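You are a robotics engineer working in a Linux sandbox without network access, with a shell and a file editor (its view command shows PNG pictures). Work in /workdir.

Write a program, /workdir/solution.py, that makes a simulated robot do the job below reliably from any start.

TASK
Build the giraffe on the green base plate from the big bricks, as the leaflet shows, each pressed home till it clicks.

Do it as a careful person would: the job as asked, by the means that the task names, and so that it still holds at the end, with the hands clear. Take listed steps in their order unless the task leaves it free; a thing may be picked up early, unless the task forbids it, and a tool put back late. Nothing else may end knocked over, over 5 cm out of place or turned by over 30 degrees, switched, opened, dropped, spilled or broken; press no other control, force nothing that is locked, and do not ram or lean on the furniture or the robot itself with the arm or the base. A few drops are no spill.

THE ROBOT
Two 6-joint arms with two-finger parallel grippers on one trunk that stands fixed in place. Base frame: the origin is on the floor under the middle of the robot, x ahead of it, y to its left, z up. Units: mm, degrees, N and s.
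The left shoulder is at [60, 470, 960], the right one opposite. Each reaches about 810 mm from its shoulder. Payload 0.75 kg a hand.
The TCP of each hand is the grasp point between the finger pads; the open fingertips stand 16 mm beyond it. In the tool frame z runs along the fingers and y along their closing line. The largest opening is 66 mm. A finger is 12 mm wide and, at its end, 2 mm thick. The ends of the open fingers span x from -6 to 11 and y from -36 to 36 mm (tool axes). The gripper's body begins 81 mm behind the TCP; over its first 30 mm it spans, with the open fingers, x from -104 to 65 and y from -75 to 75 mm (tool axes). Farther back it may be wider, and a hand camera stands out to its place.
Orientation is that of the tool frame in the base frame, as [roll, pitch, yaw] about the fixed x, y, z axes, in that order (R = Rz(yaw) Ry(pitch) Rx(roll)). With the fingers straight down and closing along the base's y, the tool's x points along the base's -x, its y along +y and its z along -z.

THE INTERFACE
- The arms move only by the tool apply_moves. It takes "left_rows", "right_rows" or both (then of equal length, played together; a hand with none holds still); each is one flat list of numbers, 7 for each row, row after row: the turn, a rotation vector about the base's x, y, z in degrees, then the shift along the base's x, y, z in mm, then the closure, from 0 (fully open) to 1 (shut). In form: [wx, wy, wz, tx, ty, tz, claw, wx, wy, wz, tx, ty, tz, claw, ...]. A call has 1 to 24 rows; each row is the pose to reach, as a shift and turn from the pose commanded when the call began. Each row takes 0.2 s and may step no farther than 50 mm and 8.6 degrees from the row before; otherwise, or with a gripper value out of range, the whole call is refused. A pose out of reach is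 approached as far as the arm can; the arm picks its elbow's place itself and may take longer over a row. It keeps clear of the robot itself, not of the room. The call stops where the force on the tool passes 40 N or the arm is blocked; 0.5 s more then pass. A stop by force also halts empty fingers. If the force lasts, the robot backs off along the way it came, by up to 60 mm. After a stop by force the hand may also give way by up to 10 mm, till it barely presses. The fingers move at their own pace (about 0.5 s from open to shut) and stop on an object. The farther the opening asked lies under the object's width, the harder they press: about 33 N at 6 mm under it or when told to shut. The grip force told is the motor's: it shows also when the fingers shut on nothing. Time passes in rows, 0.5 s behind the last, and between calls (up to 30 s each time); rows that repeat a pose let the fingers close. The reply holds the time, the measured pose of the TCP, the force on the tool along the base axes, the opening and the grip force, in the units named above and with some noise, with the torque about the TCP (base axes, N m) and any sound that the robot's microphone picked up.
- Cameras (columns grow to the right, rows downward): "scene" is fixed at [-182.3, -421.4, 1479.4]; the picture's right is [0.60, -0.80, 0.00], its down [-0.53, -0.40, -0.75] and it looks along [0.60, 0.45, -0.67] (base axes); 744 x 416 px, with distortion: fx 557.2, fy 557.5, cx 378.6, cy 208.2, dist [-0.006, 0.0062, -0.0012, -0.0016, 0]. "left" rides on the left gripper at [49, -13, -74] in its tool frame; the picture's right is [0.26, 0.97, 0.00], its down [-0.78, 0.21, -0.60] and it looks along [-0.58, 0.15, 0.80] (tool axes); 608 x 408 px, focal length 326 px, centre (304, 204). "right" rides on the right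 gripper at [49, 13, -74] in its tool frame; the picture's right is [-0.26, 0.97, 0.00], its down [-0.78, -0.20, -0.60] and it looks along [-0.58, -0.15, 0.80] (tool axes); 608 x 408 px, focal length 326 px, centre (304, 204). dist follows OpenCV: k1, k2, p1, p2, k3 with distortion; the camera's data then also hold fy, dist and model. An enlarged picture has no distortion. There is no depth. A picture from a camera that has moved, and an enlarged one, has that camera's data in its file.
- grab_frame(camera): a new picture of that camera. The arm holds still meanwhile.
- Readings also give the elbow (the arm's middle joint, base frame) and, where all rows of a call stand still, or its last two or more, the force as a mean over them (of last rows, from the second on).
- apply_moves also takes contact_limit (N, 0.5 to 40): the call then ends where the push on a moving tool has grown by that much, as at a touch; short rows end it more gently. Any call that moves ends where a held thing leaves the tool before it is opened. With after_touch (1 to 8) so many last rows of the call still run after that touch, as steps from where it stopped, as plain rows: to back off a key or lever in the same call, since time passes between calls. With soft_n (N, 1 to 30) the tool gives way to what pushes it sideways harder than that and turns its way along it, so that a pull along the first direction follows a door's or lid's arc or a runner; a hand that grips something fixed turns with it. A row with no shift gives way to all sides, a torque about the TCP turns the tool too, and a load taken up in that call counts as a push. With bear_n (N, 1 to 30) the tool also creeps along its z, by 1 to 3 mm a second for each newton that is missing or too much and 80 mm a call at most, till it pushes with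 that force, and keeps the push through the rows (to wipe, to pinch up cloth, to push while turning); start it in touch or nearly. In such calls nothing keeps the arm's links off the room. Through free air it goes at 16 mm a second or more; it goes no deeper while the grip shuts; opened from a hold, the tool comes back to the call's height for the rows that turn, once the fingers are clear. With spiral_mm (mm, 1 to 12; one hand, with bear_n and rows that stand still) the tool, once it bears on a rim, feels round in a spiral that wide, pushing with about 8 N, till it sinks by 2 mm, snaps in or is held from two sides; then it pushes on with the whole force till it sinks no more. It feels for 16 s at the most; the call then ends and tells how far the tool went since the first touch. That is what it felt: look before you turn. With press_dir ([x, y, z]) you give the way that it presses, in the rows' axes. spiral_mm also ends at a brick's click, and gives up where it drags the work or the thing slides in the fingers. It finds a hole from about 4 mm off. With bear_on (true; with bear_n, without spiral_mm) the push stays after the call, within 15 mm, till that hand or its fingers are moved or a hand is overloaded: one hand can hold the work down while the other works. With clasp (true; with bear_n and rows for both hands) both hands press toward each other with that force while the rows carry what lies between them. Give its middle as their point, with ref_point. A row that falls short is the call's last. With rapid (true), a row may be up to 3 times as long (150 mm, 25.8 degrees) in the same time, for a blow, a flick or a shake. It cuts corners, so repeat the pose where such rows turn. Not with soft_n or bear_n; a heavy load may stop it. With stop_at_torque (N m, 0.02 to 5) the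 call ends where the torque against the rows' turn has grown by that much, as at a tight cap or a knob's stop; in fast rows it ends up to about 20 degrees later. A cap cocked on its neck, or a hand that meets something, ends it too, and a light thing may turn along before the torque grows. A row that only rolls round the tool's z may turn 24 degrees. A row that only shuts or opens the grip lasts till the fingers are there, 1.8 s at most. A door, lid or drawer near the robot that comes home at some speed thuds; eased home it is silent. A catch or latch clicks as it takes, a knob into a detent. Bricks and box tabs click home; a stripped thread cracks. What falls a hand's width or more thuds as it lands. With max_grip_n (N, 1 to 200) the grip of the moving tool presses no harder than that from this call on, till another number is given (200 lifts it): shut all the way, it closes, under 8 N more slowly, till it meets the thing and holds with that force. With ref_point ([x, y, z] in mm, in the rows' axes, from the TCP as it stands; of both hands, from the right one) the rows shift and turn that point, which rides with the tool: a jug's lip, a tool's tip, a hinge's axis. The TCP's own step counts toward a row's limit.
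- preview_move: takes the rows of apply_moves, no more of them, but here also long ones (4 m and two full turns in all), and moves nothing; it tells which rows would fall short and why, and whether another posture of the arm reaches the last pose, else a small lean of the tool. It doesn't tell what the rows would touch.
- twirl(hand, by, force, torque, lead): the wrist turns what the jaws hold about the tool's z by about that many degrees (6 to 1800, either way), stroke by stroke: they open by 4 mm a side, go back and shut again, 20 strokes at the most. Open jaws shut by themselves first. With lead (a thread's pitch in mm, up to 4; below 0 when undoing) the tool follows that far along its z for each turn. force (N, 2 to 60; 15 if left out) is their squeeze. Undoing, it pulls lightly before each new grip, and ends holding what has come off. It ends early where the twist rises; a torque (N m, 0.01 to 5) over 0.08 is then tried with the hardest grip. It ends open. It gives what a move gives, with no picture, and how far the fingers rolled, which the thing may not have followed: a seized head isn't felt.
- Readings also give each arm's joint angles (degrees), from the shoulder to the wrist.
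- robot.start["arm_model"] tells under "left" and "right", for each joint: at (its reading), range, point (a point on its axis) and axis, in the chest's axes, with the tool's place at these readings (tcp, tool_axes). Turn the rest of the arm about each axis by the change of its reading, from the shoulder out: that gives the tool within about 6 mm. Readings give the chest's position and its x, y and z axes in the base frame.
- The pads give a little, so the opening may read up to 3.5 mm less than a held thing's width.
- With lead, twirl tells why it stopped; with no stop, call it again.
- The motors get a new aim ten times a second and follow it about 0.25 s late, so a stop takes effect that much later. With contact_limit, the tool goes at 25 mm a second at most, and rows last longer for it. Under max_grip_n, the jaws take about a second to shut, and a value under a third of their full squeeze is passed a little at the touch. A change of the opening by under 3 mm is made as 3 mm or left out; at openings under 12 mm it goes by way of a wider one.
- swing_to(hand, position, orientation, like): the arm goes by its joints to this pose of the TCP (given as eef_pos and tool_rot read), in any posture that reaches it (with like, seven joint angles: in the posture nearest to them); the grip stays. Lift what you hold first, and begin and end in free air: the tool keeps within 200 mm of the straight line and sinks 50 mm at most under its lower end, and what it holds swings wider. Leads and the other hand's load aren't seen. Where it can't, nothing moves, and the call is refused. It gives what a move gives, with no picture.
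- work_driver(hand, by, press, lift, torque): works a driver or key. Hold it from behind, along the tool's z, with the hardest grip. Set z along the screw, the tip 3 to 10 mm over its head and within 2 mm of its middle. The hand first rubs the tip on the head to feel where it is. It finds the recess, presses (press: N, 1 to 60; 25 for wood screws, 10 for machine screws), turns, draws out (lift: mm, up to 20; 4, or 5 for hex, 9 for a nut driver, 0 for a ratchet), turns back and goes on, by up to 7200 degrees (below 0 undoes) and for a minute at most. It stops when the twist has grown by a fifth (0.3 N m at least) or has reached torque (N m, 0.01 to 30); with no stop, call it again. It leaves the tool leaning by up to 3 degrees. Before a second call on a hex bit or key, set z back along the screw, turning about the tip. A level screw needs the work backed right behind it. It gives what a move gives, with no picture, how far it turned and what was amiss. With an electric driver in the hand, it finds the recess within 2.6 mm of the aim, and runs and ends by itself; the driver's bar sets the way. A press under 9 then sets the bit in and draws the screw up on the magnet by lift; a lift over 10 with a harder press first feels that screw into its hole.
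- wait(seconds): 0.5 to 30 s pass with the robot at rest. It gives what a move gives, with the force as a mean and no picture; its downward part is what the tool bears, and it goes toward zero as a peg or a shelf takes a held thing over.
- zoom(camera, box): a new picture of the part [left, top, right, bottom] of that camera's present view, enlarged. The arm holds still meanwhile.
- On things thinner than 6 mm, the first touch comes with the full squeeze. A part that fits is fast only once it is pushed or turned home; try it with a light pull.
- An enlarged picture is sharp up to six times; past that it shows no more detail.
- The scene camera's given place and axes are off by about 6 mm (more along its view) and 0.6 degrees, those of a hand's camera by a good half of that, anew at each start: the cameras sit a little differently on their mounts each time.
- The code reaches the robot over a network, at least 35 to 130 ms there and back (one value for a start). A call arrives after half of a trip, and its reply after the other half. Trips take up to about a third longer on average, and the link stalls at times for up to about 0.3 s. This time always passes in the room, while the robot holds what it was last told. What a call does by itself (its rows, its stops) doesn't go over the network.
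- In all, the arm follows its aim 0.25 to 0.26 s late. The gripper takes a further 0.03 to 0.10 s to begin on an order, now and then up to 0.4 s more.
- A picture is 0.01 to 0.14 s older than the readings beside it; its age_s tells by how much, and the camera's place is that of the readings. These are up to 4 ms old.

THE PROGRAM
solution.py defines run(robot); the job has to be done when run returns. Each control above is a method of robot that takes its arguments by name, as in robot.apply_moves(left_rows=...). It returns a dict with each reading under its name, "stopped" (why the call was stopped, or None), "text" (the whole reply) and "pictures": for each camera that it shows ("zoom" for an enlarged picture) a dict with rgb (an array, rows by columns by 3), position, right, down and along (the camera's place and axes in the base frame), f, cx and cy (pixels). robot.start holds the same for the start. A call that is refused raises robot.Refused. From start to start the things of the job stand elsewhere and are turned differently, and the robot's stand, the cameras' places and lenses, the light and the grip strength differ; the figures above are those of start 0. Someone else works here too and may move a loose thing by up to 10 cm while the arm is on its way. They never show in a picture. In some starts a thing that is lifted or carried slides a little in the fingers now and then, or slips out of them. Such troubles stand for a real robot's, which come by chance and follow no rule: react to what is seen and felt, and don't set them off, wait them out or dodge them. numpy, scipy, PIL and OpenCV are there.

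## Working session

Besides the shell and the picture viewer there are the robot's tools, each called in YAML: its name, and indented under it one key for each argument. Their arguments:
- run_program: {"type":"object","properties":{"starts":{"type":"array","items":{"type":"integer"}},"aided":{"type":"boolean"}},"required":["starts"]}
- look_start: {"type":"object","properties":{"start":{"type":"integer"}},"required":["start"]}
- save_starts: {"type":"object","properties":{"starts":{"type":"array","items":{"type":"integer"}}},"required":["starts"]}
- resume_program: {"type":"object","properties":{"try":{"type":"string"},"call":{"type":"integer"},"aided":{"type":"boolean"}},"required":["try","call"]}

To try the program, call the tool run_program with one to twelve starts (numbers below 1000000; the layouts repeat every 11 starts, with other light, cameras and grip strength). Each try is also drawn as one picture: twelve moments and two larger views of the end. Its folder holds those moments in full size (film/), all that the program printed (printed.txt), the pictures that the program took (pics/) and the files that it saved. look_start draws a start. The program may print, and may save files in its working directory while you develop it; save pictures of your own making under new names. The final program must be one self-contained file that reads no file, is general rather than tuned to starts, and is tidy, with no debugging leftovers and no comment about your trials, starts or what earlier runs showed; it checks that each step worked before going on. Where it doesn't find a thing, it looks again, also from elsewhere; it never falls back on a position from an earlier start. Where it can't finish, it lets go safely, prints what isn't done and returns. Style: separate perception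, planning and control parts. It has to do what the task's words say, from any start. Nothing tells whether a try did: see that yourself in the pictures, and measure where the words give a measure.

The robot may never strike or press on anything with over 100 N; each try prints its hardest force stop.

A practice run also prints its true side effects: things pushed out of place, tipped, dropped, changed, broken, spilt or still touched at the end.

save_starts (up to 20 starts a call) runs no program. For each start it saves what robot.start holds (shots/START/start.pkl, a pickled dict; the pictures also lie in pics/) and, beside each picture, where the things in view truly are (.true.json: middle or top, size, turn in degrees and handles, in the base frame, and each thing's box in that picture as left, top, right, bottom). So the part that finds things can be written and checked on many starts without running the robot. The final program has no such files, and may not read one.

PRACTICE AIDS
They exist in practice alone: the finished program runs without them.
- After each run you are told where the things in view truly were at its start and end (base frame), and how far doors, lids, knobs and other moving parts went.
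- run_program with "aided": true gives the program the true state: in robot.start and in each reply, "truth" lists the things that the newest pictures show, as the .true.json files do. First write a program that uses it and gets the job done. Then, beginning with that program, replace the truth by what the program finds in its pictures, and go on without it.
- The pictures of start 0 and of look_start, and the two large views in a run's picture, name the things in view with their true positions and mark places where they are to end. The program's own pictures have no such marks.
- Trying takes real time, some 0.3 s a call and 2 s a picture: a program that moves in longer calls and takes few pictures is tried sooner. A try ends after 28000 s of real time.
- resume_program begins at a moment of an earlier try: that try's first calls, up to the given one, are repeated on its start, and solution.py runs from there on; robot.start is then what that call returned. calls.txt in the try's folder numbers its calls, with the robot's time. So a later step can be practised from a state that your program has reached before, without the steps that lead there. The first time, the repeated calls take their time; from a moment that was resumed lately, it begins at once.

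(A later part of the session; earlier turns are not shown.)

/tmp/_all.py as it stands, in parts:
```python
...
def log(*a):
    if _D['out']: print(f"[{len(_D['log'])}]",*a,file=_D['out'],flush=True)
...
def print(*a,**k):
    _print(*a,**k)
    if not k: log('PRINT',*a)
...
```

```bash
cd /workdir && cat src/j_plan.py
```

```text
# ---------------------------------------------------------------- planning: grasps, places and ways

OPENING = 66.0
FINGER_PLAY = 14.0
TALLEST_THING = 240.0
SAFE_OVERHANG = 52.0
LEANS = (0, 15, 24, 32, 40)
SHOULDER_LIMIT = 66.0
GRIP_HEIGHT = 8.0
STRAIGHTEST_ELBOW = 22.0

Grasp = collections.namedtuple("Grasp", "cost hand turn hold gap key")
Rake = collections.namedtuple("Rake", "hand touch shift")


@functools.lru_cache(None)
def hand_points(hand, gap):
    """Points on the outside of a gripper in its tool's frame: fingers, rail, cameras and wrist."""
    points = []
    for back in (0, 6, 12, 20, 30, 42, 56, 70):
        xs = np.linspace(max(-0.9 - 0.35 * back, -22), min(9 + 0.2 * back, 24), 3)
        ys = gap / 2 + np.array([0, 2 + min(0.445 * back, 26)])
        points += itertools.product(xs, [*ys, *-ys], [TIP_DEPTH - back])
    side = -13 if hand == "left" else 13
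    points += itertools.product((-28, 3, 34), np.linspace(-75, 75, 9), (-75, -105))
    points += itertools.product((42, 62), (side - 11, side + 11), (-64, -86))
    points += itertools.product(np.linspace(-104, -44, 4), (-26, 0, 26), (-81, -111, -140))
    points += itertools.product((-35, 0, 35), (-35, 0, 35), (-130, -160, -190, -220))
    return np.array(points, float)


def upright_tool(shape, turn=0.0):
    """The tool's pose in a part's frame when it holds the part from straight above."""
    return level(0, 0, TIP_DEPTH + (GRIP_HEIGHT if shape.height == BRICK_HEIGHT else 1.5)) @ pointing_down(turn)


def clearance(points, solids):
    return min((float(shape.distance(carry(inverse(T), points)).min()) for shape, T in solids), default=100.0)


def excess(value, limit):
    return max(0.0, value - limit)


class Planner:
    """Decides which hand takes what, how, and by which way. Nothing is known of the room beside the parts, so the
    grippers are kept as far as can be over the ground between the parts."""

    def __init__(self, site):
        self.site, self.world, self.chains = site, site.world, site.world.chains
        self.failures, self.shift_plan = collections.Counter(), None

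    def joints(self, hand, T, reserve=0.0):
        """The joints' readings at a true pose, or None if it is not well within reach."""
        chain = self.chains[hand]
        q = chain.solve(T)
        if q is None:
            return None
        q = q - self.world.offsets(hand)
        inside = (q > chain.limits[:, 0] + 8).all() and (q < chain.limits[:, 1] - [8, 0, 8, 8, 8, 8]).all()
        return q if inside and q[1] < SHOULDER_LIMIT - reserve and q[2] > STRAIGHTEST_ELBOW + reserve else None

    def bearing(self, hand, place):
        return heading(place - self.chains[hand].shoulder)

    def overhang(self, points):
        """How far the points that are low enough to meet something lie outside the known ground."""
        low = points[points[:, 2] < self.world.table + TALLEST_THING]
        return self.site.beyond(low) if len(low) else 0.0

    def risk(self, hand, T, gap, solids, least=1.5):
        """A cost for the gripper's standing at a pose, or None where it would touch something."""
        points = carry(T, hand_points(hand, round(gap)))
        room = clearance(points, solids)
        if room < least or points[points[:, 2] > T[2, 3] + 5, 2].min() < self.world.table + 1:
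            return None
        return 8 * excess(8, room) + 2 * excess(self.overhang(points), SAFE_OVERHANG)

    def grasps(self, hand, shape, pose, solids, upright=False):
        """The ways for a hand to take a part, best first; upright ones only if it is to be built in."""
        found = []
        if norm(pose[:2, 3] - self.chains[hand].shoulder[:2]) > (610 if upright else 730):
            return found
        for turn, lean in itertools.product((0, 90, 180, 270), (0,) if upright else LEANS):
            gap = shape.width(turn) + FINGER_PLAY
            if gap > OPENING or turn % 180 and shape.period > 90 and (upright or shape.sloped):
                continue
            tool = pointing_down(turn, lean)
            lowest = carry(tool, [(9, 0, TIP_DEPTH), (-0.9, 0, TIP_DEPTH)])[:, 2].min()
            pad = carry(tool, (PAD_MIDDLE, 0, TIP_DEPTH - 5))
            tool[:3, 3] = -pad[0], -pad[1], (1.5 if shape.height < BRICK_HEIGHT else 4.0 if lean else GRIP_HEIGHT) - lowest
            T = pose @ tool
            if self.joints(hand, T) is None or self.joints(hand, raised(T, 45)) is None:
                continue
            risk, key = self.risk(hand, T, gap, solids), (hand, shape, *np.round(T[:2, 3] / 15), round(T[0, 0]), round(T[1, 0]), lean)
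            if risk is not None:
                cost = risk + lean + 10 * (gap > 50) + 60 * self.failures[key]
                found.append(Grasp(cost, hand, turn, inverse(tool), gap, key))
        return sorted(found, key=lambda grasp: grasp.cost)

    def seating(self, hand, step, hold, base, reserve=0.0):
        """The best (cost, turn) for pressing a held part onto its place, or None."""
        earlier = LEAFLET[:[other is step for other in LEAFLET].index(True)]
        solids = [(BASE, base)] + [(other.shape, base @ other.slot) for other in earlier]
        found = []
        for turn in np.arange(0, 360, step.shape.period):
            T = base @ step.slot @ level(0, 0, 0, turn) @ inverse(hold)
            q = self.joints(hand, T, reserve)
            if q is None or tilt_of(T) < 168 or self.joints(hand, raised(T, 28)) is None:
                continue
            risk = self.risk(hand, T, 2 * step.shape.half[1] + FINGER_PLAY, solids, 0.3)
            if risk is not None and (step.shape.period == 90 or abs(hold[1, 1]) > 0.8):
                found.append((risk + 0.05 * abs(q[5]) + 2 * excess(35, q[2]), turn))
        return min(found, default=None)

    def builders(self, step, base, reserve=1.8):
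        """The (hand, turn) of the upright grasps with which a step's place can be reached."""
        turns = np.arange(0, step.shape.period, 180)
        ways = [(hand, turn) for hand in self.chains for turn in turns
                if self.seating(hand, step, inverse(upright_tool(step.shape, turn)), base, reserve)]
        return [(hand, turn + more) for hand, turn in ways for more in np.arange(0, 360, step.shape.period)]

    def finished(self, base, count=len(LEAFLET)):
        """The solids that the steps still to come, up to a count, will add."""
        return [(step.shape, base @ step.slot) for step in LEAFLET[len(self.site.built):count]]

    def direct_grasps(self, shape, pose, solids, builders):
        return [grasp for hand in dict(builders) for grasp in self.grasps(hand, shape, pose, solids, upright=True)
                if (hand, grasp.turn) in builders]

    def moves_needed(self, shape, pose, solids, builders):
        """How often a part at a pose has to be set down before it can be built in (3: no hand can take it), and a cost."""
        for count in range(3):
            hands = [hand for hand in self.chains if (hand in dict(builders)) == (count == 1)]
            grasps = ([grasp for hand in hands for grasp in self.grasps(hand, shape, pose, solids)] if count
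                      else self.direct_grasps(shape, pose, solids, builders))
            if grasps:
                return count, min(grasp.cost for grasp in grasps)
        return 3, 0.0

    def resting_place(self, hand, shape, hold, start, solids, builders, worst):
        """A free pose on the table from which the part needs the fewest moves, worst at the most, or None."""
        ground = self.site.footprints
        front = np.c_[np.full(len(ground), ground[:, 0].min()), ground[:, 1].clip(None, ground[:, 1].max() - 120)]
        ground = cv2.convexHull(np.vstack([ground, front]).astype(np.float32))[:, 0].astype(float)
        grid = np.array(list(itertools.product(*(np.arange(low, high, 12.0) for low, high in zip(ground.min(0), ground.max(0))))))
        grid = np.c_[grid, np.full(len(grid), self.world.table + 2)][outside(ground, grid) < -18]
        room = np.min([s.distance(carry(inverse(T), grid)) for s, T in solids], 0) - shape.half[1]
        reach = np.min([np.linalg.norm((grid - self.chains[h].shoulder)[:, :2], axis=1) for h in dict(builders) or self.chains], 0)
        own = np.linalg.norm((grid - self.chains[hand].shoulder)[:, :2], axis=1)
        cost = 0.15 * np.linalg.norm(grid - start, axis=1) + 3 * (35 - room).clip(0) + 2 * (reach - 565).clip(0)
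        tool_yaw, best = heading(-inverse(hold)[:3, 0]), (math.inf, None)
        span = 600 + 200 * math.sin(math.radians(180 - tilt_of(hold)))
        for index in [i for i in np.argsort(cost) if room[i] > 14 and own[i] < span][:250]:
            if cost[index] > best[0]:
                break
            for swing in (0, -30, 30, -60, 60, -90, 90, -135, 135):
                pose = level(*grid[index, :2], self.world.table, self.bearing(hand, grid[index]) + swing - tool_yaw)
                T = pose @ inverse(hold)
                if self.joints(hand, T, 0.5) is None or self.joints(hand, raised(T, 45)) is None:
                    continue
                risk = self.risk(hand, T, shape.width(tool_yaw) + FINGER_PLAY, solids, 4.0)
                if risk is None or clearance(carry(pose, shape.foot) + [0, 0, 2], solids) < 12:
                    continue
                moves, effort = self.moves_needed(shape, pose, solids, builders)
                total = cost[index] + 0.5 * risk + 0.5 * effort + 400 * moves + 0.1 * abs(swing)
                if moves <= worst and total < best[0]:
                    best = total, pose
        return best[1]

    def stance(self, step, hand, tool):
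        """A hand and its pose over a step's place, as near as can be to the hand and the tool's pose given."""
        place = self.world.pose(self.site.base) @ step.slot
        poses = [(other, place @ upright_tool(step.shape, turn)) for other in self.chains for turn in (0, 90, 180, 270)]
        poses = [(other, T) for other, T in poses if self.joints(other, T) is not None
                 and self.joints(other, raised(T, 28)) is not None and (step.shape.period == 90 or abs(T[:3, 0] @ place[:3, 0]) > 0.9)]
        return min(poses, key=lambda entry: 200 * (entry[0] != hand) + norm(difference(entry[1], tool)[3:]), default=None)

    def base_shift(self):
        """The least shift of the base plate that brings all places within reach, with the parts in its way."""
        base, steps = self.world.pose(self.site.base), LEAFLET[len(self.site.built):]
        if all(self.builders(step, base, 1.8 if self.site.built else 4.0) for step in steps):
            return np.zeros(3), []
        if self.shift_plan and norm(difference(base, self.shift_plan[0])) < 5:
            return self.shift_plan[1], self.in_way(self.shift_plan[1])
        best = math.inf, np.zeros(3)
        for hand, swing in itertools.product(self.chains, (0, -25, 25, -50, 50)):
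            for length in np.arange(8, min(best[0], 260), 8):
                shift = -length * towards(self.bearing(hand, base[:3, 3]) + swing)
                goal = frame(base[:3, :3], base[:3, 3] + shift)
                if all(self.builders(step, goal, 5.5) for step in steps):
                    cost = length + 25 * len(self.in_way(shift)) + 3 * excess(self.overhang(carry(goal, BASE.foot)), 25)
                    best = min(best, (cost, shift), key=lambda entry: entry[0])
                    break
        self.shift_plan = base, best[1]
        return best[1], self.in_way(best[1])

    def in_way(self, shift):
        return [part for part in self.site.loose
                if clearance(carry(self.world.pose(part), part.shape.foot) + [0, 0, 2], self.swept(shift)) < 7]

    def swept(self, shift):
        base = self.world.pose(self.site.base)
        return [(BASE, frame(base[:3, :3], base[:3, 3] + share * shift)) for share in (0.33, 0.67, 1.0)]

    def rake(self, part, shift=None):
        """How shut fingertips can draw a part over the table: by a shift, or else toward the nearer shoulder."""
        pose, shape, best = self.world.pose(part), part.shape, (math.inf, None)
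        lanes = itertools.product((-48, -16, 16, 48), (-32, 32)) if shape is BASE else [(6 * shape.sloped, 0)]
        solids = [(s, T) for s, T in self.site.solids() if norm(T[:3, 3] - pose[:3, 3]) > 1]
        for (x, y), hand, lean, swing in itertools.product(lanes, self.chains, (*LEANS, 46), (0, -35, 35)):
            spot = carry(pose, (x, y, shape.height))
            bearing = self.bearing(hand, spot)
            pull = -30 * towards(bearing) if shift is None else shift
            tool = pointing_down(bearing + swing, lean)
            tool[:3, 3] = spot - carry(tool, (PAD_MIDDLE + 2.5 * (lean > 0), 0, TIP_DEPTH))
            tool[2, 3] += spot[2] - carry(tool, (9, 0, TIP_DEPTH))[2]
            if any(self.joints(hand, T) is None for T in (raised(tool, -3), raised(tool, 30), nudge(tool, np.r_[pull, 0, 0, 0]))):
                continue
            risk = self.risk(hand, tool, 0, solids, 5.0)
            if risk is not None:
                cost = risk + lean + 0.2 * abs(swing) + 0.5 * abs(np.cross(spot - pose[:3, 3], pull)[2]) / norm(pull)
                best = min(best, (cost, Rake(hand, tool, pull)), key=lambda entry: entry[0])
        return best[1]

    def viewpoint(self, hand, place, height, swing=0.0):
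        """A safe pose, about this high over the table, that shows a place of the table clear of the fingers."""
        mount = self.world.mount(hand)
        ray = mount[:3, :3] @ [0.0, -0.33, 1.0]
        for lean, yaw in itertools.product((0, 15, 30, 42), (swing, swing + self.bearing(hand, place))):
            T = pointing_down(yaw, lean)
            eye, down = carry(T, mount[:3, 3]), T[:3, :3] @ ray
            T[:3, 3] = np.append(place[:2], self.world.table) - eye + down * (height + eye[2]) / down[2]
            if self.joints(hand, T, 2.0) is not None and self.risk(hand, T, OPENING, self.site.solids(), 20.0) == 0:
                return T
        return None

    def route(self, hand, start, goal, gap):
        """Joint angles to pass from one pose to another, as low as is clear of everything."""
        chain, offsets, load, solids = self.chains[hand], self.world.offsets(hand), self.site.load, self.site.solids()
        points = hand_points(hand, round(gap))
        if load and load.hand == hand:
            points = np.vstack([points, carry(load.hold, load.shape.foot)])
        ends = [carry(T, points) for T in (start, goal)]
        room = min(15.0, *(clearance(end, solids) - 1 for end in ends))
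        overhang = max(SAFE_OVERHANG, *map(self.overhang, ends)) + 3
        middle = self.site.footprints.mean(0) if len(self.site.footprints) else goal[:2, 3]
        lowest, best = min(start[2, 3], goal[2, 3]), (math.inf, None)
        for lift, inward in itertools.product((0, 20, 45, 75, 110, 150, 200, 260), (0, 50, 100)):
            if lift + inward > best[0]:
                continue
            first, last = (raised(T, max(0, lowest + lift - T[2, 3])) for T in (start, goal))
            vias = [first, last]
            if inward:
                vias[1:1] = [nudge(T, np.r_[inward * towards(heading(middle - T[:2, 3])), 0, 0, 0]) for T in (first, last)]
            way = [chain.solve(T) for T in (start, *vias, goal)]
            if any(q is None or q[2] < STRAIGHTEST_ELBOW - 8 or q[1] > SHOULDER_LIMIT + 2 for q in way[1:-1]):
                continue
            passed = [carry(chain.forward(a + share * (b - a)), points) for a, b in zip(way, way[1:])
                      for share in np.linspace(0, 1, 2 + int(np.abs(b - a) @ [0.5, 0.5, 0.4, 0.2, 0.2, 0.1]))]
            passed = np.vstack(passed)
            cost = (lift + inward + 60 * excess(room, clearance(passed, solids))
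                    + 15 * excess(self.overhang(passed), overhang))
            best = min(best, (cost, [q - offsets for q in way[1:]]), key=lambda entry: entry[0])
        log("  route", hand, best[0] // 1)  #dbg
        return best[1]
```

```bash
cd /workdir && cat src/m_work.py
```

```text
# ---------------------------------------------------------------- control: the hands' skills

HANDS = ("left", "right")
SURVEY_HEIGHT = 280.0
HOVER = 45.0
CAUGHT_HEIGHT = 3.85
CATCH_RADIUS = 0.8
LANDINGS = 30


class Hands:
    """Looking, picking, setting down, raking and pressing, each checked by what is seen, felt and heard."""

    def __init__(self, robot):
        self.link, start = Link(robot), robot.start
        mounts = {hand: inverse(tool_pose(start, hand)) @ View(start["pictures"][hand]).told for hand in HANDS}
        self.world = Map({hand: Chain(start, hand) for hand in HANDS}, mounts)
        self.site = Site(self.world)
        self.scout, self.planner = Scout(self.site), Planner(self.site)
        self.arms = {hand: Arm(self.link, hand, self.world) for hand in HANDS}
        self.eyes = {hand: Eye(self.arms[hand], self.world) for hand in HANDS}
        self.busy = None

    def rest_pose(self, hand):
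        x, y, _ = self.world.chains[hand].shoulder
        return level(x + 270, 0.85 * y, self.world.table + SURVEY_HEIGHT + 40) @ pointing_down(0)

    def wake(self):
        for hand, arm in self.arms.items():
            arm.grip(OPENING)
            arm.swing(raised(arm.read_pose, excess(self.rest_pose(hand)[2, 3], arm.read_pose[2, 3])))
        for hand, arm in self.arms.items():
            arm.go(self.rest_pose(hand))

    def move(self, hand, T):
        arm = self.arms[hand]
        way = self.planner.route(hand, arm.pose, T, arm.gap)
        if way is None:
            raise Mishap("no way was found")
        arm.follow([q for q in way for _ in range(1 + (q is not way[-1]))])

    def park(self):
        if self.busy:
            self.move(self.busy, self.rest_pose(self.busy))
            self.busy = None

    def travel(self, hand, T):
        """Bring a hand to a pose, with the other one out of the way."""
        if self.busy != hand:
            self.park()
        self.busy = hand
        self.move(hand, T)

    def look_at(self, hand, place, height=SURVEY_HEIGHT, swing=0.0):
        T = self.planner.viewpoint(hand, place, height, swing)
        if T is not None:
            self.travel(hand, T)
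        return T is not None

    def calibrate(self, hand, places):
        """Find the camera's place on the hand from the fingers against the changing ground."""
        views = [self.eyes[hand].shot().view for place, swing in zip(places, itertools.cycle((25, -25)))
                 if self.look_at(hand, place, swing=swing)]
        if views:
            self.world.mounts[hand] = find_mount(views, self.world.mounts[hand], self.arms[hand].gap)
        log("mount", hand, len(views), self.world.mounts[hand][:3, 3])  #dbg

    def check_load(self, shot=None):
        """See how the part lies in the fingers; returns its pose in the camera's frame."""
        load = self.site.load
        if self.arms[load.hand].gap < load.shape.half[1]:
            raise Mishap(f"the {load.shape.name} has slipped out")
        points = carry(inverse(self.world.mount(load.hand)) @ load.hold, load.shape.hull)
        pose = self.scout.in_hand(shot or self.eyes[load.hand].shot(points), load)
        if pose is None:
            raise Mishap(f"the {load.shape.name} lies oddly in the fingers")
        return pose

    def pick(self, part, grasp):
        arm, world = self.arms[grasp.hand], self.world
        self.planner.failures[grasp.key] += 1
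        log("PICK", part.shape.name, grasp.hand, world.pose(part)[:2, 3], "cost", round(grasp.cost), "lean", grasp.key[-1])  #dbg
        arm.claw = 1 - grasp.gap / OPENING
        for _ in range(3):
            hover = world.pose(part) @ inverse(grasp.hold) @ level(0, 0, -HOVER - 8)
            self.travel(grasp.hand, hover)
            world.loosen(part, [1.5, 1.5, 2.0])
            seen = self.scout.sweep(self.eyes[grasp.hand], hover[:3, 3] + (HOVER + 8) * hover[:3, 2])
            if part not in seen:
                self.planner.failures[grasp.key] -= any(seen)
                return
            T = world.pose(part) @ inverse(grasp.hold)
            if norm(difference(T @ level(0, 0, -HOVER - 8), arm.pose)) < 9:
                break
        arm.go(raised(T, 24))
        arm.go(T, pace=10)
        for _ in range(4):
            miss = difference(arm.pose, T)
            if abs(miss[2]) < (0.7 if part.shape is CAP else 1.5) and norm(miss[:2]) < 2.0:
                break
            arm.go(T)
        log("  grasp miss", miss)  #dbg
        if norm(miss[:3]) > 5:
            raise Mishap("the fingers met something")
        arm.grip(0)
        log("  gap", arm.gap, arm.read("grasp_force"))  #dbg
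        self.site.forget(part)
        if abs(arm.gap + 1 - (grasp.gap - FINGER_PLAY)) > 3:
            arm.grip(grasp.gap)
            raise Mishap(f"the {part.shape.name} was missed")
        hold = inverse(arm.pose) @ world.pose(part)
        hold[1, 3] = 0
        self.site.load = Load(grasp.hand, part.shape, hold)
        self.planner.failures[grasp.key] -= 1
        arm.go(raised(arm.pose, HOVER), pace=20)
        self.check_load()

    def release(self):
        arm = self.arms[self.site.load.hand]
        arm.ease()
        arm.grip(arm.gap + 1 + FINGER_PLAY)
        self.site.load = None
        arm.go(raised(arm.pose, 12), raised(arm.pose, HOVER), pace=15)

    def set_down(self, pose):
        load = self.site.load
        arm = self.arms[load.hand]
        log("SET DOWN", load.shape.name, pose[:2, 3])  #dbg
        self.travel(load.hand, raised(pose @ inverse(load.hold), HOVER))
        self.check_load()
        T = pose @ inverse(load.hold)
        arm.go(raised(T, 8), pace=20)
        arm.go(raised(T, -1), pace=5, free=False)
        part = Part(load.shape)
        self.world.put(part, arm.pose @ load.hold, [3.0, 3.0, 5.0])
        log("  down miss", difference(arm.pose, T))  #dbg
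        self.release()
        self.site.add(part)

    def rake(self, part, rake):
        """Draw a part over the table with the shut fingertips on its top."""
        arm = self.arms[rake.hand]
        log("RAKE", part.shape.name, rake.hand, rake.touch[:3, 3], rake.shift, "lean", round(180 - tilt_of(rake.touch)))  #dbg
        arm.claw = 1.0
        self.travel(rake.hand, raised(rake.touch, 30))
        arm.go(raised(rake.touch, 8), pace=15)
        pressed = raised(rake.touch, -3)
        arm.go(pressed, pace=5, free=False)
        log("  rake at", difference(arm.pose, rake.touch), arm.read("ft_force"))  #dbg
        before = arm.pose
        arm.go(nudge(pressed, np.r_[rake.shift, 0, 0, 0]), pace=5, free=False)
        log("  raked", difference(arm.pose, before), arm.read("ft_force"))  #dbg
        pose = nudge(self.world.pose(part), np.r_[(arm.pose - before)[:2, 3], 0, 0, 0, 0])
        self.world.put(part, pose, [8.0, 8.0, 20.0])
        arm.ease()
        arm.go(raised(arm.pose, 35), pace=15)
        arm.grip(OPENING)

    def find_base(self, shot, others=()):
        pose = self.scout.base_behind(shot, others)
        if pose is None:
            self.site.forget(self.site.base)
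            raise Mishap("the base plate is not where it was")
        return pose

    def sight(self, step, turn):
        """Look at the held part over its place; returns the place's pose and how far the part is off it."""
        shot = self.eyes[self.site.load.hand].shot()
        pose = self.check_load(shot)
        place = self.find_base(shot, [(step.shape, pose)]) @ step.slot @ level(0, 0, 0, turn)
        off = difference(inverse(place) @ pose, np.eye(4))
        log("  off", off)  #dbg
        return shot.camera @ place, off

    def land(self, arm, place):
        """Lower the held part to just over the studs, bring it true by the wrist, and let it down on them."""
        hold = self.site.load.hold
        point, T = hold[:3, 3], place @ inverse(hold)

        def miss():
            return difference(arm.pose @ hold, raised(place, STUD_HEIGHT))

        if miss()[2] < 5:
            arm.go(raised(T, 12))
        arm.go(raised(T, STUD_HEIGHT + 2.0), pace=4)
        slides = 0
        for _ in range(10):
            off, sink = miss(), arm.point_jacobian(point)[:3, 1]
            landing = off[:3] - sink * max(off[2], 0) / sink[2]
            log("   at", off, "landing", landing[:2])  #dbg
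            slides += off[2] < 0.15
            if off[2] > 1.5 and norm(landing[:2]) < 1.2:
                arm.follow([arm.joints + (0.8 - off[2]) / sink[2] * np.eye(6)[1]])
            elif norm(landing[:2]) < 0.4 and abs(off[5]) < 0.6 or off[2] < CAUGHT_HEIGHT - STUD_HEIGHT or slides > 2:
                break
            else:
                arm.trim(point, -landing, -off[5], free=off[2] > 0.3)
        aim = arm.aimed_joints
        aim[1] = max(aim[1], (arm.joints + arm.middle + DEAD_BAND)[1]) + 0.45
        arm.play([aim] * 2)
        log("   landed", miss(), arm.read("ft_force"))  #dbg

    def push(self, arm, point, forces):
        """Press down harder and harder till a click is heard, and once more."""
        aim, clicks = arm.aimed_joints, self.link.clicks
        for force in forces:
            clicked = self.link.clicks > clicks
            arm.play([aim + arm.push_aims(point, force)] * 2)
            log("   push", force, carry(arm.pose, point), arm.read("ft_force"), self.link.clicks)  #dbg
            if clicked:
                break

    def seat(self, step, turn):
        """Set the held part on its studs, trying until they catch, and press it down."""
        load = self.site.load
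        arm = self.arms[load.hand]
        log("SEAT", step.shape.name, load.hand, turn)  #dbg
        place = self.world.pose(self.site.base) @ step.slot @ level(0, 0, 0, turn)
        self.travel(load.hand, raised(place @ inverse(load.hold), 26))
        place, off = self.sight(step, turn)
        for attempt in range(LANDINGS):
            if tilt_of(place @ inverse(load.hold)) < 166:
                break
            self.land(arm, place)
            place, off = self.sight(step, turn)
            if off[2] > CAUGHT_HEIGHT - 0.3 and norm(off[:2]) < CATCH_RADIUS + 0.2:
                aim = arm.aimed_joints
                arm.play([aim + arm.push_aims(load.hold[:3, 3], 6)] * 2)
                place, off = self.sight(step, turn)
            if off[2] < CAUGHT_HEIGHT and norm(off[:2]) < CATCH_RADIUS:
                log("  CAUGHT after", attempt + 1)  #dbg
                return self.push(arm, load.hold[:3, 3], (5, 10, 15, 20, 24))
        raise Mishap(f"the {step.shape.name} would not catch on its studs")

    def inspect(self, hand, T):
        """Look at the part put on last from over a pose; how far it stands over its place, or None if it is not there."""
        arm = self.arms[hand]
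        if self.busy != hand or norm(difference(raised(T, HOVER), arm.pose)) > 15:
            self.travel(hand, raised(T, HOVER))
        shot = self.eyes[hand].shot()
        return self.scout.last_built(shot, self.find_base(shot))

    def thumb(self, hand, T, step):
        """Press a part home from above with the shut fingertips, the tool turned as at a pose."""
        arm, clicks = self.arms[hand], self.link.clicks
        tip = np.array([PAD_MIDDLE, 0, TIP_DEPTH])
        arm.grip(0)
        for spot in step.spots:
            touch = frame(T[:3, :3], carry(self.world.pose(self.site.base) @ step.slot, spot)) @ level(*-tip)
            arm.go(raised(touch, 16))
            arm.go(raised(touch, 7), pace=4)
            arm.go(raised(touch, 1), pace=3, free=False)
            log("  THUMB", difference(arm.pose, touch))  #dbg
            self.push(arm, tip, (8, 16, 22, 27) + (31,) * (self.link.clicks == clicks))
            log("  TIP", difference(arm.pose, touch))  #dbg
            arm.ease()
            arm.go(raised(touch, 16))
        arm.go(raised(T, HOVER))
        arm.grip(OPENING)
```

```bash
cd /workdir && cat src/n_job.py; cat dbg.py; cat make.py exp.py ed.py show.sh
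```

```text
# ---------------------------------------------------------------- the job

MOST_ACTIONS = 20


class Unfinished(Exception):
    """The job cannot be carried on."""


class Job:
    """Works through the leaflet; each action is chosen anew from what is known of the table."""

    def __init__(self, robot):
        self.hands = Hands(robot)
        self.site, self.world, self.planner = self.hands.site, self.hands.world, self.hands.planner
        self.last_place = None
        self.done = self.clicks = self.pressed = 0

    def lookouts(self, hand, side=0.35):
        """Places on the table ahead of an arm, part way out to its shoulder's side."""
        x, y, _ = self.world.chains[hand].shoulder
        return [np.array([x + ahead, side * y, 0]) for ahead in (270, 370, 470, 560)]

    def survey(self):
        self.hands.wake()
        for hand in HANDS:
            self.hands.calibrate(hand, self.lookouts(hand)[::-1])
            for place in self.lookouts(hand):
                if self.hands.look_at(hand, place):
                    self.hands.scout.sweep(self.hands.eyes[hand])
        self.search(*SHAPES, fully=True)
        self.site.note_ground()
        if self.site.base in self.site.parts and self.world.pose(self.site.base)[0, 0] < 0:
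            self.world.mean[self.world.slots[self.site.base][2]] += 180
        log("table", self.world.table, [(h, self.world.offsets(h)) for h in HANDS], +self.site.missing())  #dbg

    def search(self, *shapes, fully=False):
        """Look from more and more places until a part of each shape is known (or, fully, all of them)."""
        load, views = self.site.load, []
        if self.last_place is not None:
            for (x, y), height in zip(((0, 0), (-80, 0), (80, 0), (0, 120), (0, -120)), (200, 200, 200, 240, 240)):
                place = self.last_place + [x, y, 0]
                views += [(min(HANDS, key=lambda hand: norm(place - self.world.chains[hand].shoulder)), place, height, 0)]
        for side, swing in ((0.05, 0), (0.35, 30), (0.7, 0), (0.35, -30), (0.1, 60)):
            views += [(hand, place, SURVEY_HEIGHT, swing) for hand in HANDS for place in self.lookouts(hand, side)]
        for hand, place, height, swing in views:
            missing, known = self.site.missing(), {part.shape for part in self.site.parts}
            if all(missing[shape] <= 0 or not fully and shape in known for shape in shapes):
                break
            hand = load.hand if load else hand
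            log("SEARCH", [s.name for s in shapes if missing[s] > 0], hand, place)  #dbg
            if any(self.hands.look_at(hand, place, lift, swing) for lift in (height, SURVEY_HEIGHT)):
                self.hands.scout.sweep(self.hands.eyes[hand])
        return all(any(part.shape is shape for part in self.site.parts) for shape in shapes)

    def next_use(self, shape):
        return next(step for step in LEAFLET[len(self.site.built):] if step.shape is shape)

    def setting(self, shape, part=None):
        """What a new place for a part must keep clear of, and the hands that will build it in."""
        shift, _ = self.planner.base_shift()
        base, step = nudge(self.world.pose(self.site.base), np.r_[shift, 0, 0, 0]), self.next_use(shape)
        count = [other is step for other in LEAFLET].index(True)
        solids = self.site.solids(but=part) + self.planner.swept(shift) + self.planner.finished(base, count)
        return solids, self.planner.builders(step, base)

    def shift_part(self, part, worst):
        """Take up a part for which there is a place with at most that many moves to go; else rake it nearer."""
        pose, (solids, builders) = self.world.pose(part), self.setting(part.shape, part)
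        grasps = [grasp for hand in HANDS for grasp in self.planner.grasps(hand, part.shape, pose, self.site.solids(but=part))]
        for allowed in range(worst + 1):
            for grasp in sorted(grasps, key=lambda grasp: grasp.cost):
                if self.planner.resting_place(grasp.hand, part.shape, grasp.hold, pose[:3, 3], solids + [(part.shape, pose)],
                                              builders, allowed) is not None:
                    self.last_place = pose[:3, 3]
                    return self.hands.pick(part, grasp)
        self.draw(part)

    def draw(self, part, shift=None):
        rake = self.planner.rake(part, shift)
        if rake is None:
            raise Unfinished(f"the {part.shape.name} is out of reach")
        self.last_place = self.world.pose(part)[:3, 3]
        if self.observe(rake.hand, part):
            self.hands.rake(part, self.planner.rake(part, shift) or rake)
            self.observe(rake.hand, part)

    def observe(self, hand, part):
        """Look at a part from near by; True if it is still about where it was."""
        place = self.world.pose(part)[:3, 3]
        for height, swing in ((130, 0), (190, 0), (130, 40), (SURVEY_HEIGHT, 0)):
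            if self.hands.look_at(hand, place, height, swing) and part in self.hands.scout.sweep(self.hands.eyes[hand], place):
                return norm(self.world.pose(part)[:3, 3] - place) < 12
            if part not in self.site.parts:
                return False
        self.site.forget(part)
        return False

    def fetch(self, step):
        """With empty hands: make room, bring the base plate within reach, or take up a part for this step."""
        site, planner, base = self.site, self.planner, self.world.pose(self.site.base)
        shift, in_way = planner.base_shift()
        if shift.any():
            return self.shift_part(in_way[0], 2) if in_way else self.draw(site.base, shift)
        builders = planner.builders(step, base)
        if not builders:
            raise Unfinished("the base plate is out of reach")
        choices = []
        for part in site.loose:
            pose, solids = self.world.pose(part), site.solids(but=part)
            if part.shape is step.shape:
                choices.append((planner.moves_needed(part.shape, pose, solids, builders), part))
            elif (planner.moves_needed(part.shape, pose, solids + planner.finished(base, len(site.built) + 1), [])[0]
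                  > planner.moves_needed(part.shape, pose, solids, [])[0]):
                return self.shift_part(part, 2)
        (moves, _), part = min(choices, key=lambda choice: choice[0])
        if moves:
            return self.shift_part(part, moves - 1)
        pose = self.world.pose(part)
        self.last_place = pose[:3, 3]
        self.hands.pick(part, min(planner.direct_grasps(part.shape, pose, site.solids(but=part), builders), key=lambda g: g.cost))

    def deliver(self, step):
        """With a part in hand: build it in if that is due and can be done, or else set it down at a better place."""
        load, planner, base = self.site.load, self.planner, self.world.pose(self.site.base)
        due = load.shape is step.shape and not planner.base_shift()[0].any()
        seating = planner.seating(load.hand, step, load.hold, base) if due else None
        if seating:
            self.last_place = base[:3, 3]
            self.clicks, self.pressed = self.hands.link.clicks, 0
            self.hands.seat(step, seating[1])
            self.site.set_built(len(self.site.built) + 1)
            return self.hands.release()
        solids, builders = self.setting(load.shape)
        here = self.hands.arms[load.hand].pose[:3, 3]
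        pose = planner.resting_place(load.hand, load.shape, load.hold, here, solids, builders, 3)
        if pose is None:
            raise Unfinished(f"there is no room to set the {load.shape.name} down")
        self.last_place = pose[:3, 3]
        self.hands.set_down(pose)

    def settle(self, step):
        """See that a part that was put on has clicked and sits flat; press it again if not."""
        hand = self.hands.busy or HANDS[0]
        stance = self.planner.stance(step, hand, self.hands.arms[hand].pose)
        if stance is None:
            raise Unfinished("the base plate is out of reach")
        rise, clicked = self.hands.inspect(*stance), self.hands.link.clicks > self.clicks
        if rise is None:
            self.site.set_built(self.done)
            raise Mishap(f"the {step.shape.name} is not on its place")
        if rise < 2.8 and (clicked or self.pressed >= 3):
            log("BUILT", step.shape.name, self.hands.link.clicks - self.clicks)  #dbg
            self.done += 1
        elif self.pressed >= 4:
            raise Unfinished(f"the {step.shape.name} does not go home")
        else:
            self.pressed += 1
            self.hands.thumb(*stance, step)

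    def recover(self):
        """After a mishap: get the working hand into free air, and note if it has lost its part."""
        if self.hands.busy:
            arm, load = self.hands.arms[self.hands.busy], self.site.load
            self.last_place = arm.pose[:3, 3] * [1, 1, 0]
            if load and arm.gap < load.shape.half[1]:
                self.site.load = None
            if arm.pose[2, 3] < self.world.table + TALLEST_THING:
                arm.go(raised(arm.pose, 30), pace=15, free=False)
            arm.swing(arm.chain.forward(arm.joints + SAG))
            if not self.site.load:
                arm.grip(OPENING)

    def act(self, step):
        site = self.site
        action = self.deliver if site.load else self.settle if len(site.built) > self.done else self.fetch
        for shape in [BASE] + [step.shape] * (action == self.fetch):
            if not self.search(shape):
                raise Unfinished(f"the {shape.name} was not found")
        if site.base in site.parts:
            site.note_ground()
            action(step)

    def build(self):
        self.survey()
        for number, step in enumerate(LEAFLET):
            for _ in range(MOST_ACTIONS):
                try:
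                    self.act(step)
                except Mishap as mishap:
                    print(f"Step {number + 1}: {mishap}; trying again.")
                    self.recover()
                if self.done > number:
                    break
            else:
                raise Unfinished(f"the {step.shape.name} could not be put on")

    def withdraw(self):
        self.hands.park()


def run(robot):
    begin(robot)  #dbg
    job = Job(robot)
    try:
        job.build()
        print("The giraffe is built.")
    except (Unfinished, Mishap) as reason:
        left = ", ".join(step.shape.name for step in LEAFLET[job.done:])
        print(f"Not finished: {reason}. Still to be put on: {left}.")
    job.withdraw()
# development hooks, appended to the program for practice runs only
import sys as _sys, pickle as _pickle, atexit as _atexit, time as _time, os as _os
np.set_printoptions(linewidth=200,suppress=True,precision=2)
_D={'log':[],'n':0,'truth':{},'out':None,'t':0,'pic':0}
def log(*a):
    if _D['out']: print(f"[{len(_D['log'])}]",*a,file=_D['out'],flush=True)
_print=print
def print(*a,**k):
    _print(*a,**k)
    if not k: log('PRINT',*a)
def shape_of(name):
    if 'base' in name: return BASE
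    if 'building' in name: return CAP
    if 'sloped' in name: return RUMP
    if 'six' in name: return BODY
    if 'three' in name: return HEAD
    if 'brick' in name: return {'b':BROWN,'y':YELLOW,'o':ORANGE}[name[0]]
def begin(robot):
    _D['out']=open('out.txt','w'); _D['t']=_time.time(); record('start',{},robot.start); _D['log'].clear(); _D['start']={k:v for k,v in robot.start.items()}
    _atexit.register(end)
def end():
    log('real time',round(_time.time()-_D['t']),'cpu',round(_time.process_time())); _pickle.dump((_D['start'],_D['log']),open('log.pkl','wb'))
def record(name,kw,r):
    _D['log'].append((name,kw,{k:v for k,v in r.items() if k!='pictures'}))
    if r.get('truth') and r.get('pictures'): _D['truth']=r['truth']
    if name in('apply_moves','swing_to'):
        ex=[l for l in r['text'].split('\n') if not l.startswith(('left','right','t:','chest','stops so far'))]
        if ex or r['stopped']: log('   !!',r['stopped'],ex)
def truth(shape,pose):
    L=[t for t in _D['truth'] if shape_of(t['name']) is shape]
    if not L: return ''
    t=min(L,key=lambda t:norm(pose[:2,3]-t['centre'][:2]))
    return f"err {pose[:2,3]-t['centre'][:2]} {wrap(heading(pose[:,0])-t['yaw']-180*shape.sloped,shape.period):.1f}"
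def draw(view,model,pose,img=None,col=(255,0,255),others=()):
    img=view.rgb.copy() if img is None else img
    if pose is None: return img
    idx=model.visible(view,pose,others)
    for u,v in view.project(carry(pose,model.points[idx])): img[int(round(v)),int(round(u))]=col
    return img
def dump(shot,items,tag=''):
    if not _D['out']: return
    img=shot.view.rgb.copy()
    for m,P,o in items: img=draw(shot.view,m,P,img,others=o)
    _os.makedirs('v',exist_ok=True); cv2.imwrite(f"v/{len(_D['log']):04d}{tag}.jpg",img[...,::-1],[cv2.IMWRITE_JPEG_QUALITY,90])
import glob,sys,re
def source(debug):
    parts=[open(f).read().strip('\n') for f in ['/workdir/src/_head.py']+sorted(glob.glob('/workdir/src/[a-z]_*.py'))]
    s='\n\n\n'.join(parts)+'\n'
    if debug: return s+'\n\n'+open('/workdir/dbg.py').read()
    return ''.join(l for l in s.splitlines(True) if not l.rstrip().endswith('#dbg'))
if __name__=='__main__': open('/workdir/solution.py','w').write(source('final' not in sys.argv))
import sys,make
open('/workdir/solution.py','w').write(make.source(True)+'\n'+open(sys.argv[1]).read())
def sub(f,a,b):
    p='/workdir/src/'+f; s=open(p).read(); assert s.count(a)>=1,(f,a); open(p,'w').write(s.replace(a,b))
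def between(f,a,b,new):
    p='/workdir/src/'+f; s=open(p).read(); i=s.index(a); j=s.index(b,i) if b else len(s); open(p,'w').write(s[:i]+new+s[j:])
#!/bin/bash
# short digest of a try's log
grep -v "examine\|route\|entered\|offset?\|in hand\|  base 0\|   at \|  gap\|push\|grasp miss" $1/out.txt | cut -c1-${2:-130}
```

```bash
cd /workdir && ls; ls runs | tail -40; cat replay.py; cat st2.py; df -h . | tail -1
```

```text
__pycache__
cases_016.pkl
dbg.py
devlib.py
drops.py
ed.py
exp.py
exp_place1.py
load.py
make.py
mont.py
pic.py
pics
rd.py
replay.py
runs
shots
show.sh
solution.py
src
st2.py
start0
stats.py
t1.py
t10.py
t11.py
t12.py
t13.py
t14.py
t15.py
t16.py
t17.py
t18.py
t19.py
t2.py
t20.py
t21.py
t22.py
t23.py
t24.py
t25.py
t26.py
t27.py
t28.py
t29.py
t3.py
t30.py
t31.py
t4.py
t5.py
t6.py
t7.py
t8.py
t9.py
vis0.py
x_drop.py
x_settle.py
003_start2
004_start2
005_start2
005_start9
006_start1
007_start1
007_start4
008_start1
009_start1
010_start1
011_start1
012_start1
013_start1
014_start1
015_start1
016_start1
017_start1
017_start4
018_start4
019_start2
019_start4
019_start5
019_start8
020_start22
020_start23
020_start24
020_start25
020_start26
020_start27
020_start28
020_start29
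020_start31
020_start32
021_start22
022_start22
022_start23
022_start24
022_start25
022_start26
022_start28
# replays a recorded try through the program that made it
import pickle,glob,json,os,sys,numpy as np
from PIL import Image
class Done(BaseException): pass
def picture(path):
    d=json.load(open(path+'.json')); d=d.get('camera',d) if 'f' not in d else d
    d=dict(d); d['rgb']=np.array(Image.open(path+'.png').convert('RGB')); return d
class Fake:
    class Refused(Exception): pass
    def __init__(s,run,stop=10**9):
        s.run=run; s.start,s.log=pickle.load(open(run+'/log.pkl','rb')); s.n=0; s.stop=stop
        s.pics=sorted(glob.glob(run+'/pics/*.png'),key=lambda f:int(os.path.basename(f).split('_')[0]))
        s.bynum=dict(zip([i+1 for i,e in enumerate(s.log) if e[0] in('grab_frame','zoom')],[f[:-4] for f in s.pics[3:]]))
    def __getattr__(s,name):
        def call(**kw):
            if s.n>=min(len(s.log),s.stop): raise Done
            nm,k,r=s.log[s.n]; s.n+=1
            assert nm==name,(s.n,nm,name)
            r=dict(r)
            if name in('grab_frame','zoom'):
                r['pictures']={('zoom' if name=='zoom' else kw['camera']):picture(s.bynum[s.n])}
            return r
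        return call
def program(run):
    src=open(run+'/solution.py').read(); g={'__name__':'prog'}
    exec(compile(src,run+'/solution.py','exec'),g); return g
import re,sys,glob,pickle,numpy as np
from scipy.spatial.transform import Rotation as Ro
np.set_printoptions(precision=2,suppress=True,linewidth=200)
for run in sys.argv[1:]:
    try: S,L=pickle.load(open(run+'/log.pkl','rb'))
    except Exception: continue
    cur=None; nb=0
    for line in open(run+'/out.txt'):
        m=re.match(r'\[(\d+)\] (.*)',line)
        if not m: continue
        n,t=int(m[1]),m[2]
        if t.startswith('BUILT'): nb+=1
        if t.startswith('SEAT'): cur=dict(name=t,offs=[],hand=t.split()[-2],n=n,step=nb)
        if cur is None: continue
        if t.strip().startswith('base 0'): cur['yaw']=float(t.replace(']','').split()[-1])
        if t.strip().startswith('off ['):
            cur['offs'].append(np.array(t.split('[')[1].strip(' ]').split(),float))
            if len(cur['offs'])==1:
                r=L[n-1][2]; k=n-1
                while cur['hand']+'_tool_rot' not in L[k][2]: k-=1
                R=Ro.from_euler('xyz',L[k][2][cur['hand']+'_tool_rot'],degrees=True).as_matrix()
                cur['rel']=(np.degrees(np.arctan2(R[1,0],R[0,0]))-cur['yaw']+180)%360-180
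        if 'CAUGHT' in t or 'would not' in t:
            if cur['step']>=int(__import__('os').environ.get('FROM',7)):
                print(run[5:],cur['step'],cur['name'][5:],'camside %4.0f'%cur['rel'],t.strip()[:18],cur['offs'][-1], 'z',np.array([o[2] for o in cur['offs'][1:8]]))
            cur=None
/dev/vda        252G  3.8G   78G   5% /
```

```bash
cd /workdir && cat t31.py; cat drops.py; cat x_drop.py; cat stats.py
```

```text
from drops import *
import numpy as np
S=samples()
for i,C,t in sorted(pickle.load(open('/tmp/c0.pkl','rb'))+pickle.load(open('/tmp/c1.pkl','rb')),key=lambda r:r[0]):
    d=S[i]; tt=d['truth']['tilt']
    if not C: print(i,'none'); continue
    m=lambda c:c['score']+0.5*c['ov']-0.02*max(0,-c['low']-3)
    b=max(C,key=m); ok=lambda c:abs(c['tilt']-tt)<8 and c['err']<10
    good=[c for c in C if ok(c)]; bad=[c for c in C if abs(c['tilt']-b['tilt'])>15]
    f=lambda c:'m%.2f s%.2f ov%.2f v%.2f t%3d low%5.1f'%(m(c),c['score'],c['ov'],c['sight'],c['tilt'],c['low'])
    hits=[(c['kind'],c['rank']) for c in C if m(c)>m(b)-0.02]
    print(i,d['shape'],tt,'OK ' if ok(b) else 'BAD',f(b),'| 2nd %.2f'%max([m(c) for c in bad],default=0),'|',f(max(good,key=m)) if good and not ok(b) else '',[min([r for k,r in hits if k==kk],default=-1) for kk in (0,1)],'%.0fs'%t)
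import glob,pickle,replay
def samples():
    out=[]
    for f in sorted(glob.glob('/workdir/runs/022_*/shots.pkl')):
        R=replay.Fake(f[:-10])
        for d in pickle.load(open(f,'rb')): out.append(dict(d,pic=R.bynum[d['n']],zpic=R.bynum[d['nz']],run=f[-12:-10]))
    return out
def run(robot):
    begin(robot)
    job=Job(robot); job.survey(); H=job.hands; W=job.world; site=job.site; P=job.planner
    rs=np.random.RandomState(int(abs(W.pose(site.base)[0,3]))); shots=[]
    order=[site.loose[i] for i in rs.permutation(len(site.loose))]
    for k,part in enumerate(order):
        try:
            if part not in site.parts: continue
            pose=W.pose(part)
            G=[g for h in HANDS for g in P.grasps(h,part.shape,pose,site.solids(but=part)) if g.key[-1]==0]
            if not G: continue
            g=min(G,key=lambda g:g.cost); H.pick(part,g)
            if not site.load: continue
            arm=H.arms[g.hand]; spot=pose[:3,3].copy()
            if k%4==1: spot=carry(W.pose(site.base),[rs.uniform(-60,60),rs.uniform(-45,45),0])
            b=P.bearing(g.hand,spot); lean=rs.uniform(35,62)
            T=level(spot[0],spot[1],W.table+rs.uniform(95,130))@pointing_down(b+rs.uniform(-20,20),lean)@level(0,0,0,rs.choice([0,0,60,-60,90]))
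            if P.joints(g.hand,T) is None: T=level(spot[0],spot[1],W.table+110)@pointing_down(b,40)
            H.travel(g.hand,T); arm.grip(OPENING); site.load=None
            for height,swing in ((200,0),(150,40)):
                if H.look_at(g.hand,spot,height,swing):
                    shot=H.eyes[g.hand].shot(); n=len(_D['log'])
                    tr=[t for t in _D['truth'] if shape_of(t['name']) is part.shape]
                    if not tr: continue
                    t=min(tr,key=lambda t:norm(spot[:2]-t['centre'][:2]))
                    c=np.array(t['centre'])+[0,0,-5]; r=part.shape.radius+12
                    z=H.eyes[g.hand].shot(carry(inverse(shot.camera),c+r*np.array(list(itertools.product((-1,1),(-1,1),(-.5,.5))))))
                    shots.append(dict(n=n,nz=len(_D['log']),shape=SHAPES.index(part.shape),truth=t,all=_D['truth'],camera=shot.camera,table=W.table,base=W.pose(site.base),blocked=np.packbits(shot.view.blocked),zblocked=np.packbits(z.view.blocked)))
                    log('DROPPED',t)
        except Mishap as m:
            log('mishap',m); job.recover(); site.load=None
    _pickle.dump(shots,open('shots.pkl','wb'))
import sys,re,numpy as np
np.set_printoptions(linewidth=200,suppress=True,precision=2)
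def vec(s): return np.array([float(x) for x in s.replace(',',' ').split()])
rows=[];tr=[];att=[]
for r in sys.argv[1:]:
    L=open(r+'/out.txt').read().split('\n'); landed=False; prev=None
    for i,l in enumerate(L):
        if 'landed' in l: landed=True; prev=None
        m=re.search(r'  off \[(.*?)\]',l)
        if m and landed:
            v=vec(m.group(1)); rows.append((np.hypot(*v[:2]),v[2],'CAUGHT' in L[i+1])); landed=False
        m=re.search(r'CAUGHT after (\d+)',l)
        if m: att.append(int(m.group(1)))
a=np.array(rows,float)
print('attempts',np.bincount(att))
c=a[a[:,2]>0]; n=a[a[:,2]==0]
print('caught xy',np.percentile(c[:,0],[50,90,100]),'z',np.percentile(c[:,1],[0,10,50,90,100]))
print('not',[(round(x,1),round(z,1)) for x,z,_ in n[np.argsort(n[:,0])].tolist()][:70])
```

```bash
cd /workdir && cp -r src /tmp/src_bak_023 && for s in 24 26 27 29; do echo "== $s"; grep "PRINT\|PICK\|RAKE\|SET DOWN\|BUILT" runs/020_start$s/out.txt | cut -c1-120 | tail -${N:-14}; done; python - <<'E'
import pickle
S=pickle.load(open('/workdir/runs/020_start22/log.pkl','rb'))[0]
print(S['arm_model']['left']['range'])
E
```

```text
== 24
[275] PICK orange sloped brick right [417.66 -84.73] cost 0 lean 0
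[286] SET DOWN orange sloped brick [365.33  -1.63]
[293] PICK orange sloped brick left [366.95  -0.88] cost 0 lean 0
[320] BUILT orange sloped brick 1
[320] PICK orange 2x2 brick left [374.69 248.06] cost 13 lean 0
[341] BUILT orange 2x2 brick 1
[341] PICK yellow 2x2 brick right [ 582.05 -113.13] cost 119 lean 24
[351] SET DOWN yellow 2x2 brick [365.33  -1.63]
[358] PICK yellow 2x2 brick left [366.15  -2.65] cost 0 lean 0
[384] BUILT yellow 2x2 brick 1
[384] PICK orange 2x2 brick right [ 433.48 -137.51] cost 0 lean 0
[393] SET DOWN orange 2x2 brick [365.33  -1.63]
[400] PICK orange 2x2 brick left [368.43  -1.78] cost 0 lean 0
[489] PRINT Not finished: the orange 2x2 brick does not go home. Still to be put on: orange 2x2 brick, yellow 2x3 brick,
== 26
[217] PICK yellow 2x6 brick left [560.16 238.94] cost 14 lean 0
[248] BUILT yellow 2x6 brick 1
[248] PICK orange sloped brick right [445.11 -42.96] cost 0 lean 0
[259] SET DOWN orange sloped brick [367.93  -2.46]
[266] PICK orange sloped brick left [368.1   -2.33] cost 0 lean 0
[293] BUILT orange sloped brick 1
[293] PICK orange 2x2 brick left [488.01 223.42] cost 0 lean 0
[361] BUILT orange 2x2 brick 1
[361] PICK yellow 2x2 brick right [545.93  -5.76] cost 79 lean 40
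[372] SET DOWN yellow 2x2 brick [343.93  69.54]
[379] PICK yellow 2x2 brick left [346.6   71.19] cost 0 lean 0
[403] BUILT yellow 2x2 brick 1
[406] RAKE orange 2x2 brick left [556.14  61.37 762.67] [-23.15  19.08  -0.  ] lean 24
[419] PRINT Not finished: the orange 2x2 brick is out of reach. Still to be put on: orange 2x2 brick, yellow 2x3 brick, 
== 27
[353] PICK yellow 2x2 brick left [395.03  76.52] cost 15 lean 15
[361] SET DOWN yellow 2x2 brick [395.24  76.32]
[369] PICK yellow 2x2 brick left [394.16  77.07] cost 15 lean 15
[377] SET DOWN yellow 2x2 brick [395.24  76.32]
[385] PICK yellow 2x2 brick left [395.56  77.39] cost 15 lean 15
[395] SET DOWN yellow 2x2 brick [395.24  76.32]
[403] PICK yellow 2x2 brick left [394.88  76.35] cost 15 lean 15
[411] SET DOWN yellow 2x2 brick [395.24  76.32]
[419] PICK yellow 2x2 brick left [395.37  78.38] cost 15 lean 15
[427] SET DOWN yellow 2x2 brick [395.24  76.32]
[435] PICK yellow 2x2 brick left [396.31  77.34] cost 15 lean 15
[444] SET DOWN yellow 2x2 brick [359.24 -91.68]
[452] PICK yellow 2x2 brick right [360.16 -91.67] cost 0 lean 0
[481] PRINT Not finished: the yellow 2x2 brick could not be put on. Still to be put on: yellow 2x2 brick, yellow 2x6 bri
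== 29
[139] PICK brown 2x2 brick left [308.6   62.43] cost 0 lean 0
[186] BUILT brown 2x2 brick 1
[186] PICK yellow 2x2 brick left [483.51 224.29] cost 0 lean 0
[218] BUILT yellow 2x2 brick 1
[218] PICK yellow 2x2 brick right [543.35 -51.11] cost 24 lean 24
[229] SET DOWN yellow 2x2 brick [352.95  70.46]
[236] PICK yellow 2x2 brick left [354.16  70.82] cost 0 lean 0
[261] BUILT yellow 2x2 brick 1
[261] PICK yellow 2x6 brick left [550.74 251.71] cost 13 lean 0
[312] BUILT yellow 2x6 brick 1
[312] PICK orange sloped brick right [432.96 -62.3 ] cost 0 lean 0
[321] SET DOWN orange sloped brick [304.95  58.43]
[328] PICK orange sloped brick left [310.69  59.5 ] cost 0 lean 0
[414] PRINT Not finished: the orange sloped brick does not go home. Still to be put on: orange sloped brick, orange 2x2 
[[-175.0, 175.0], [-104.0, 70.0], [0.0, 0.0], [2.0, 178.0], [-175.0, 175.0], [-105.0, 126.0], [-175.0, 175.0]]
```

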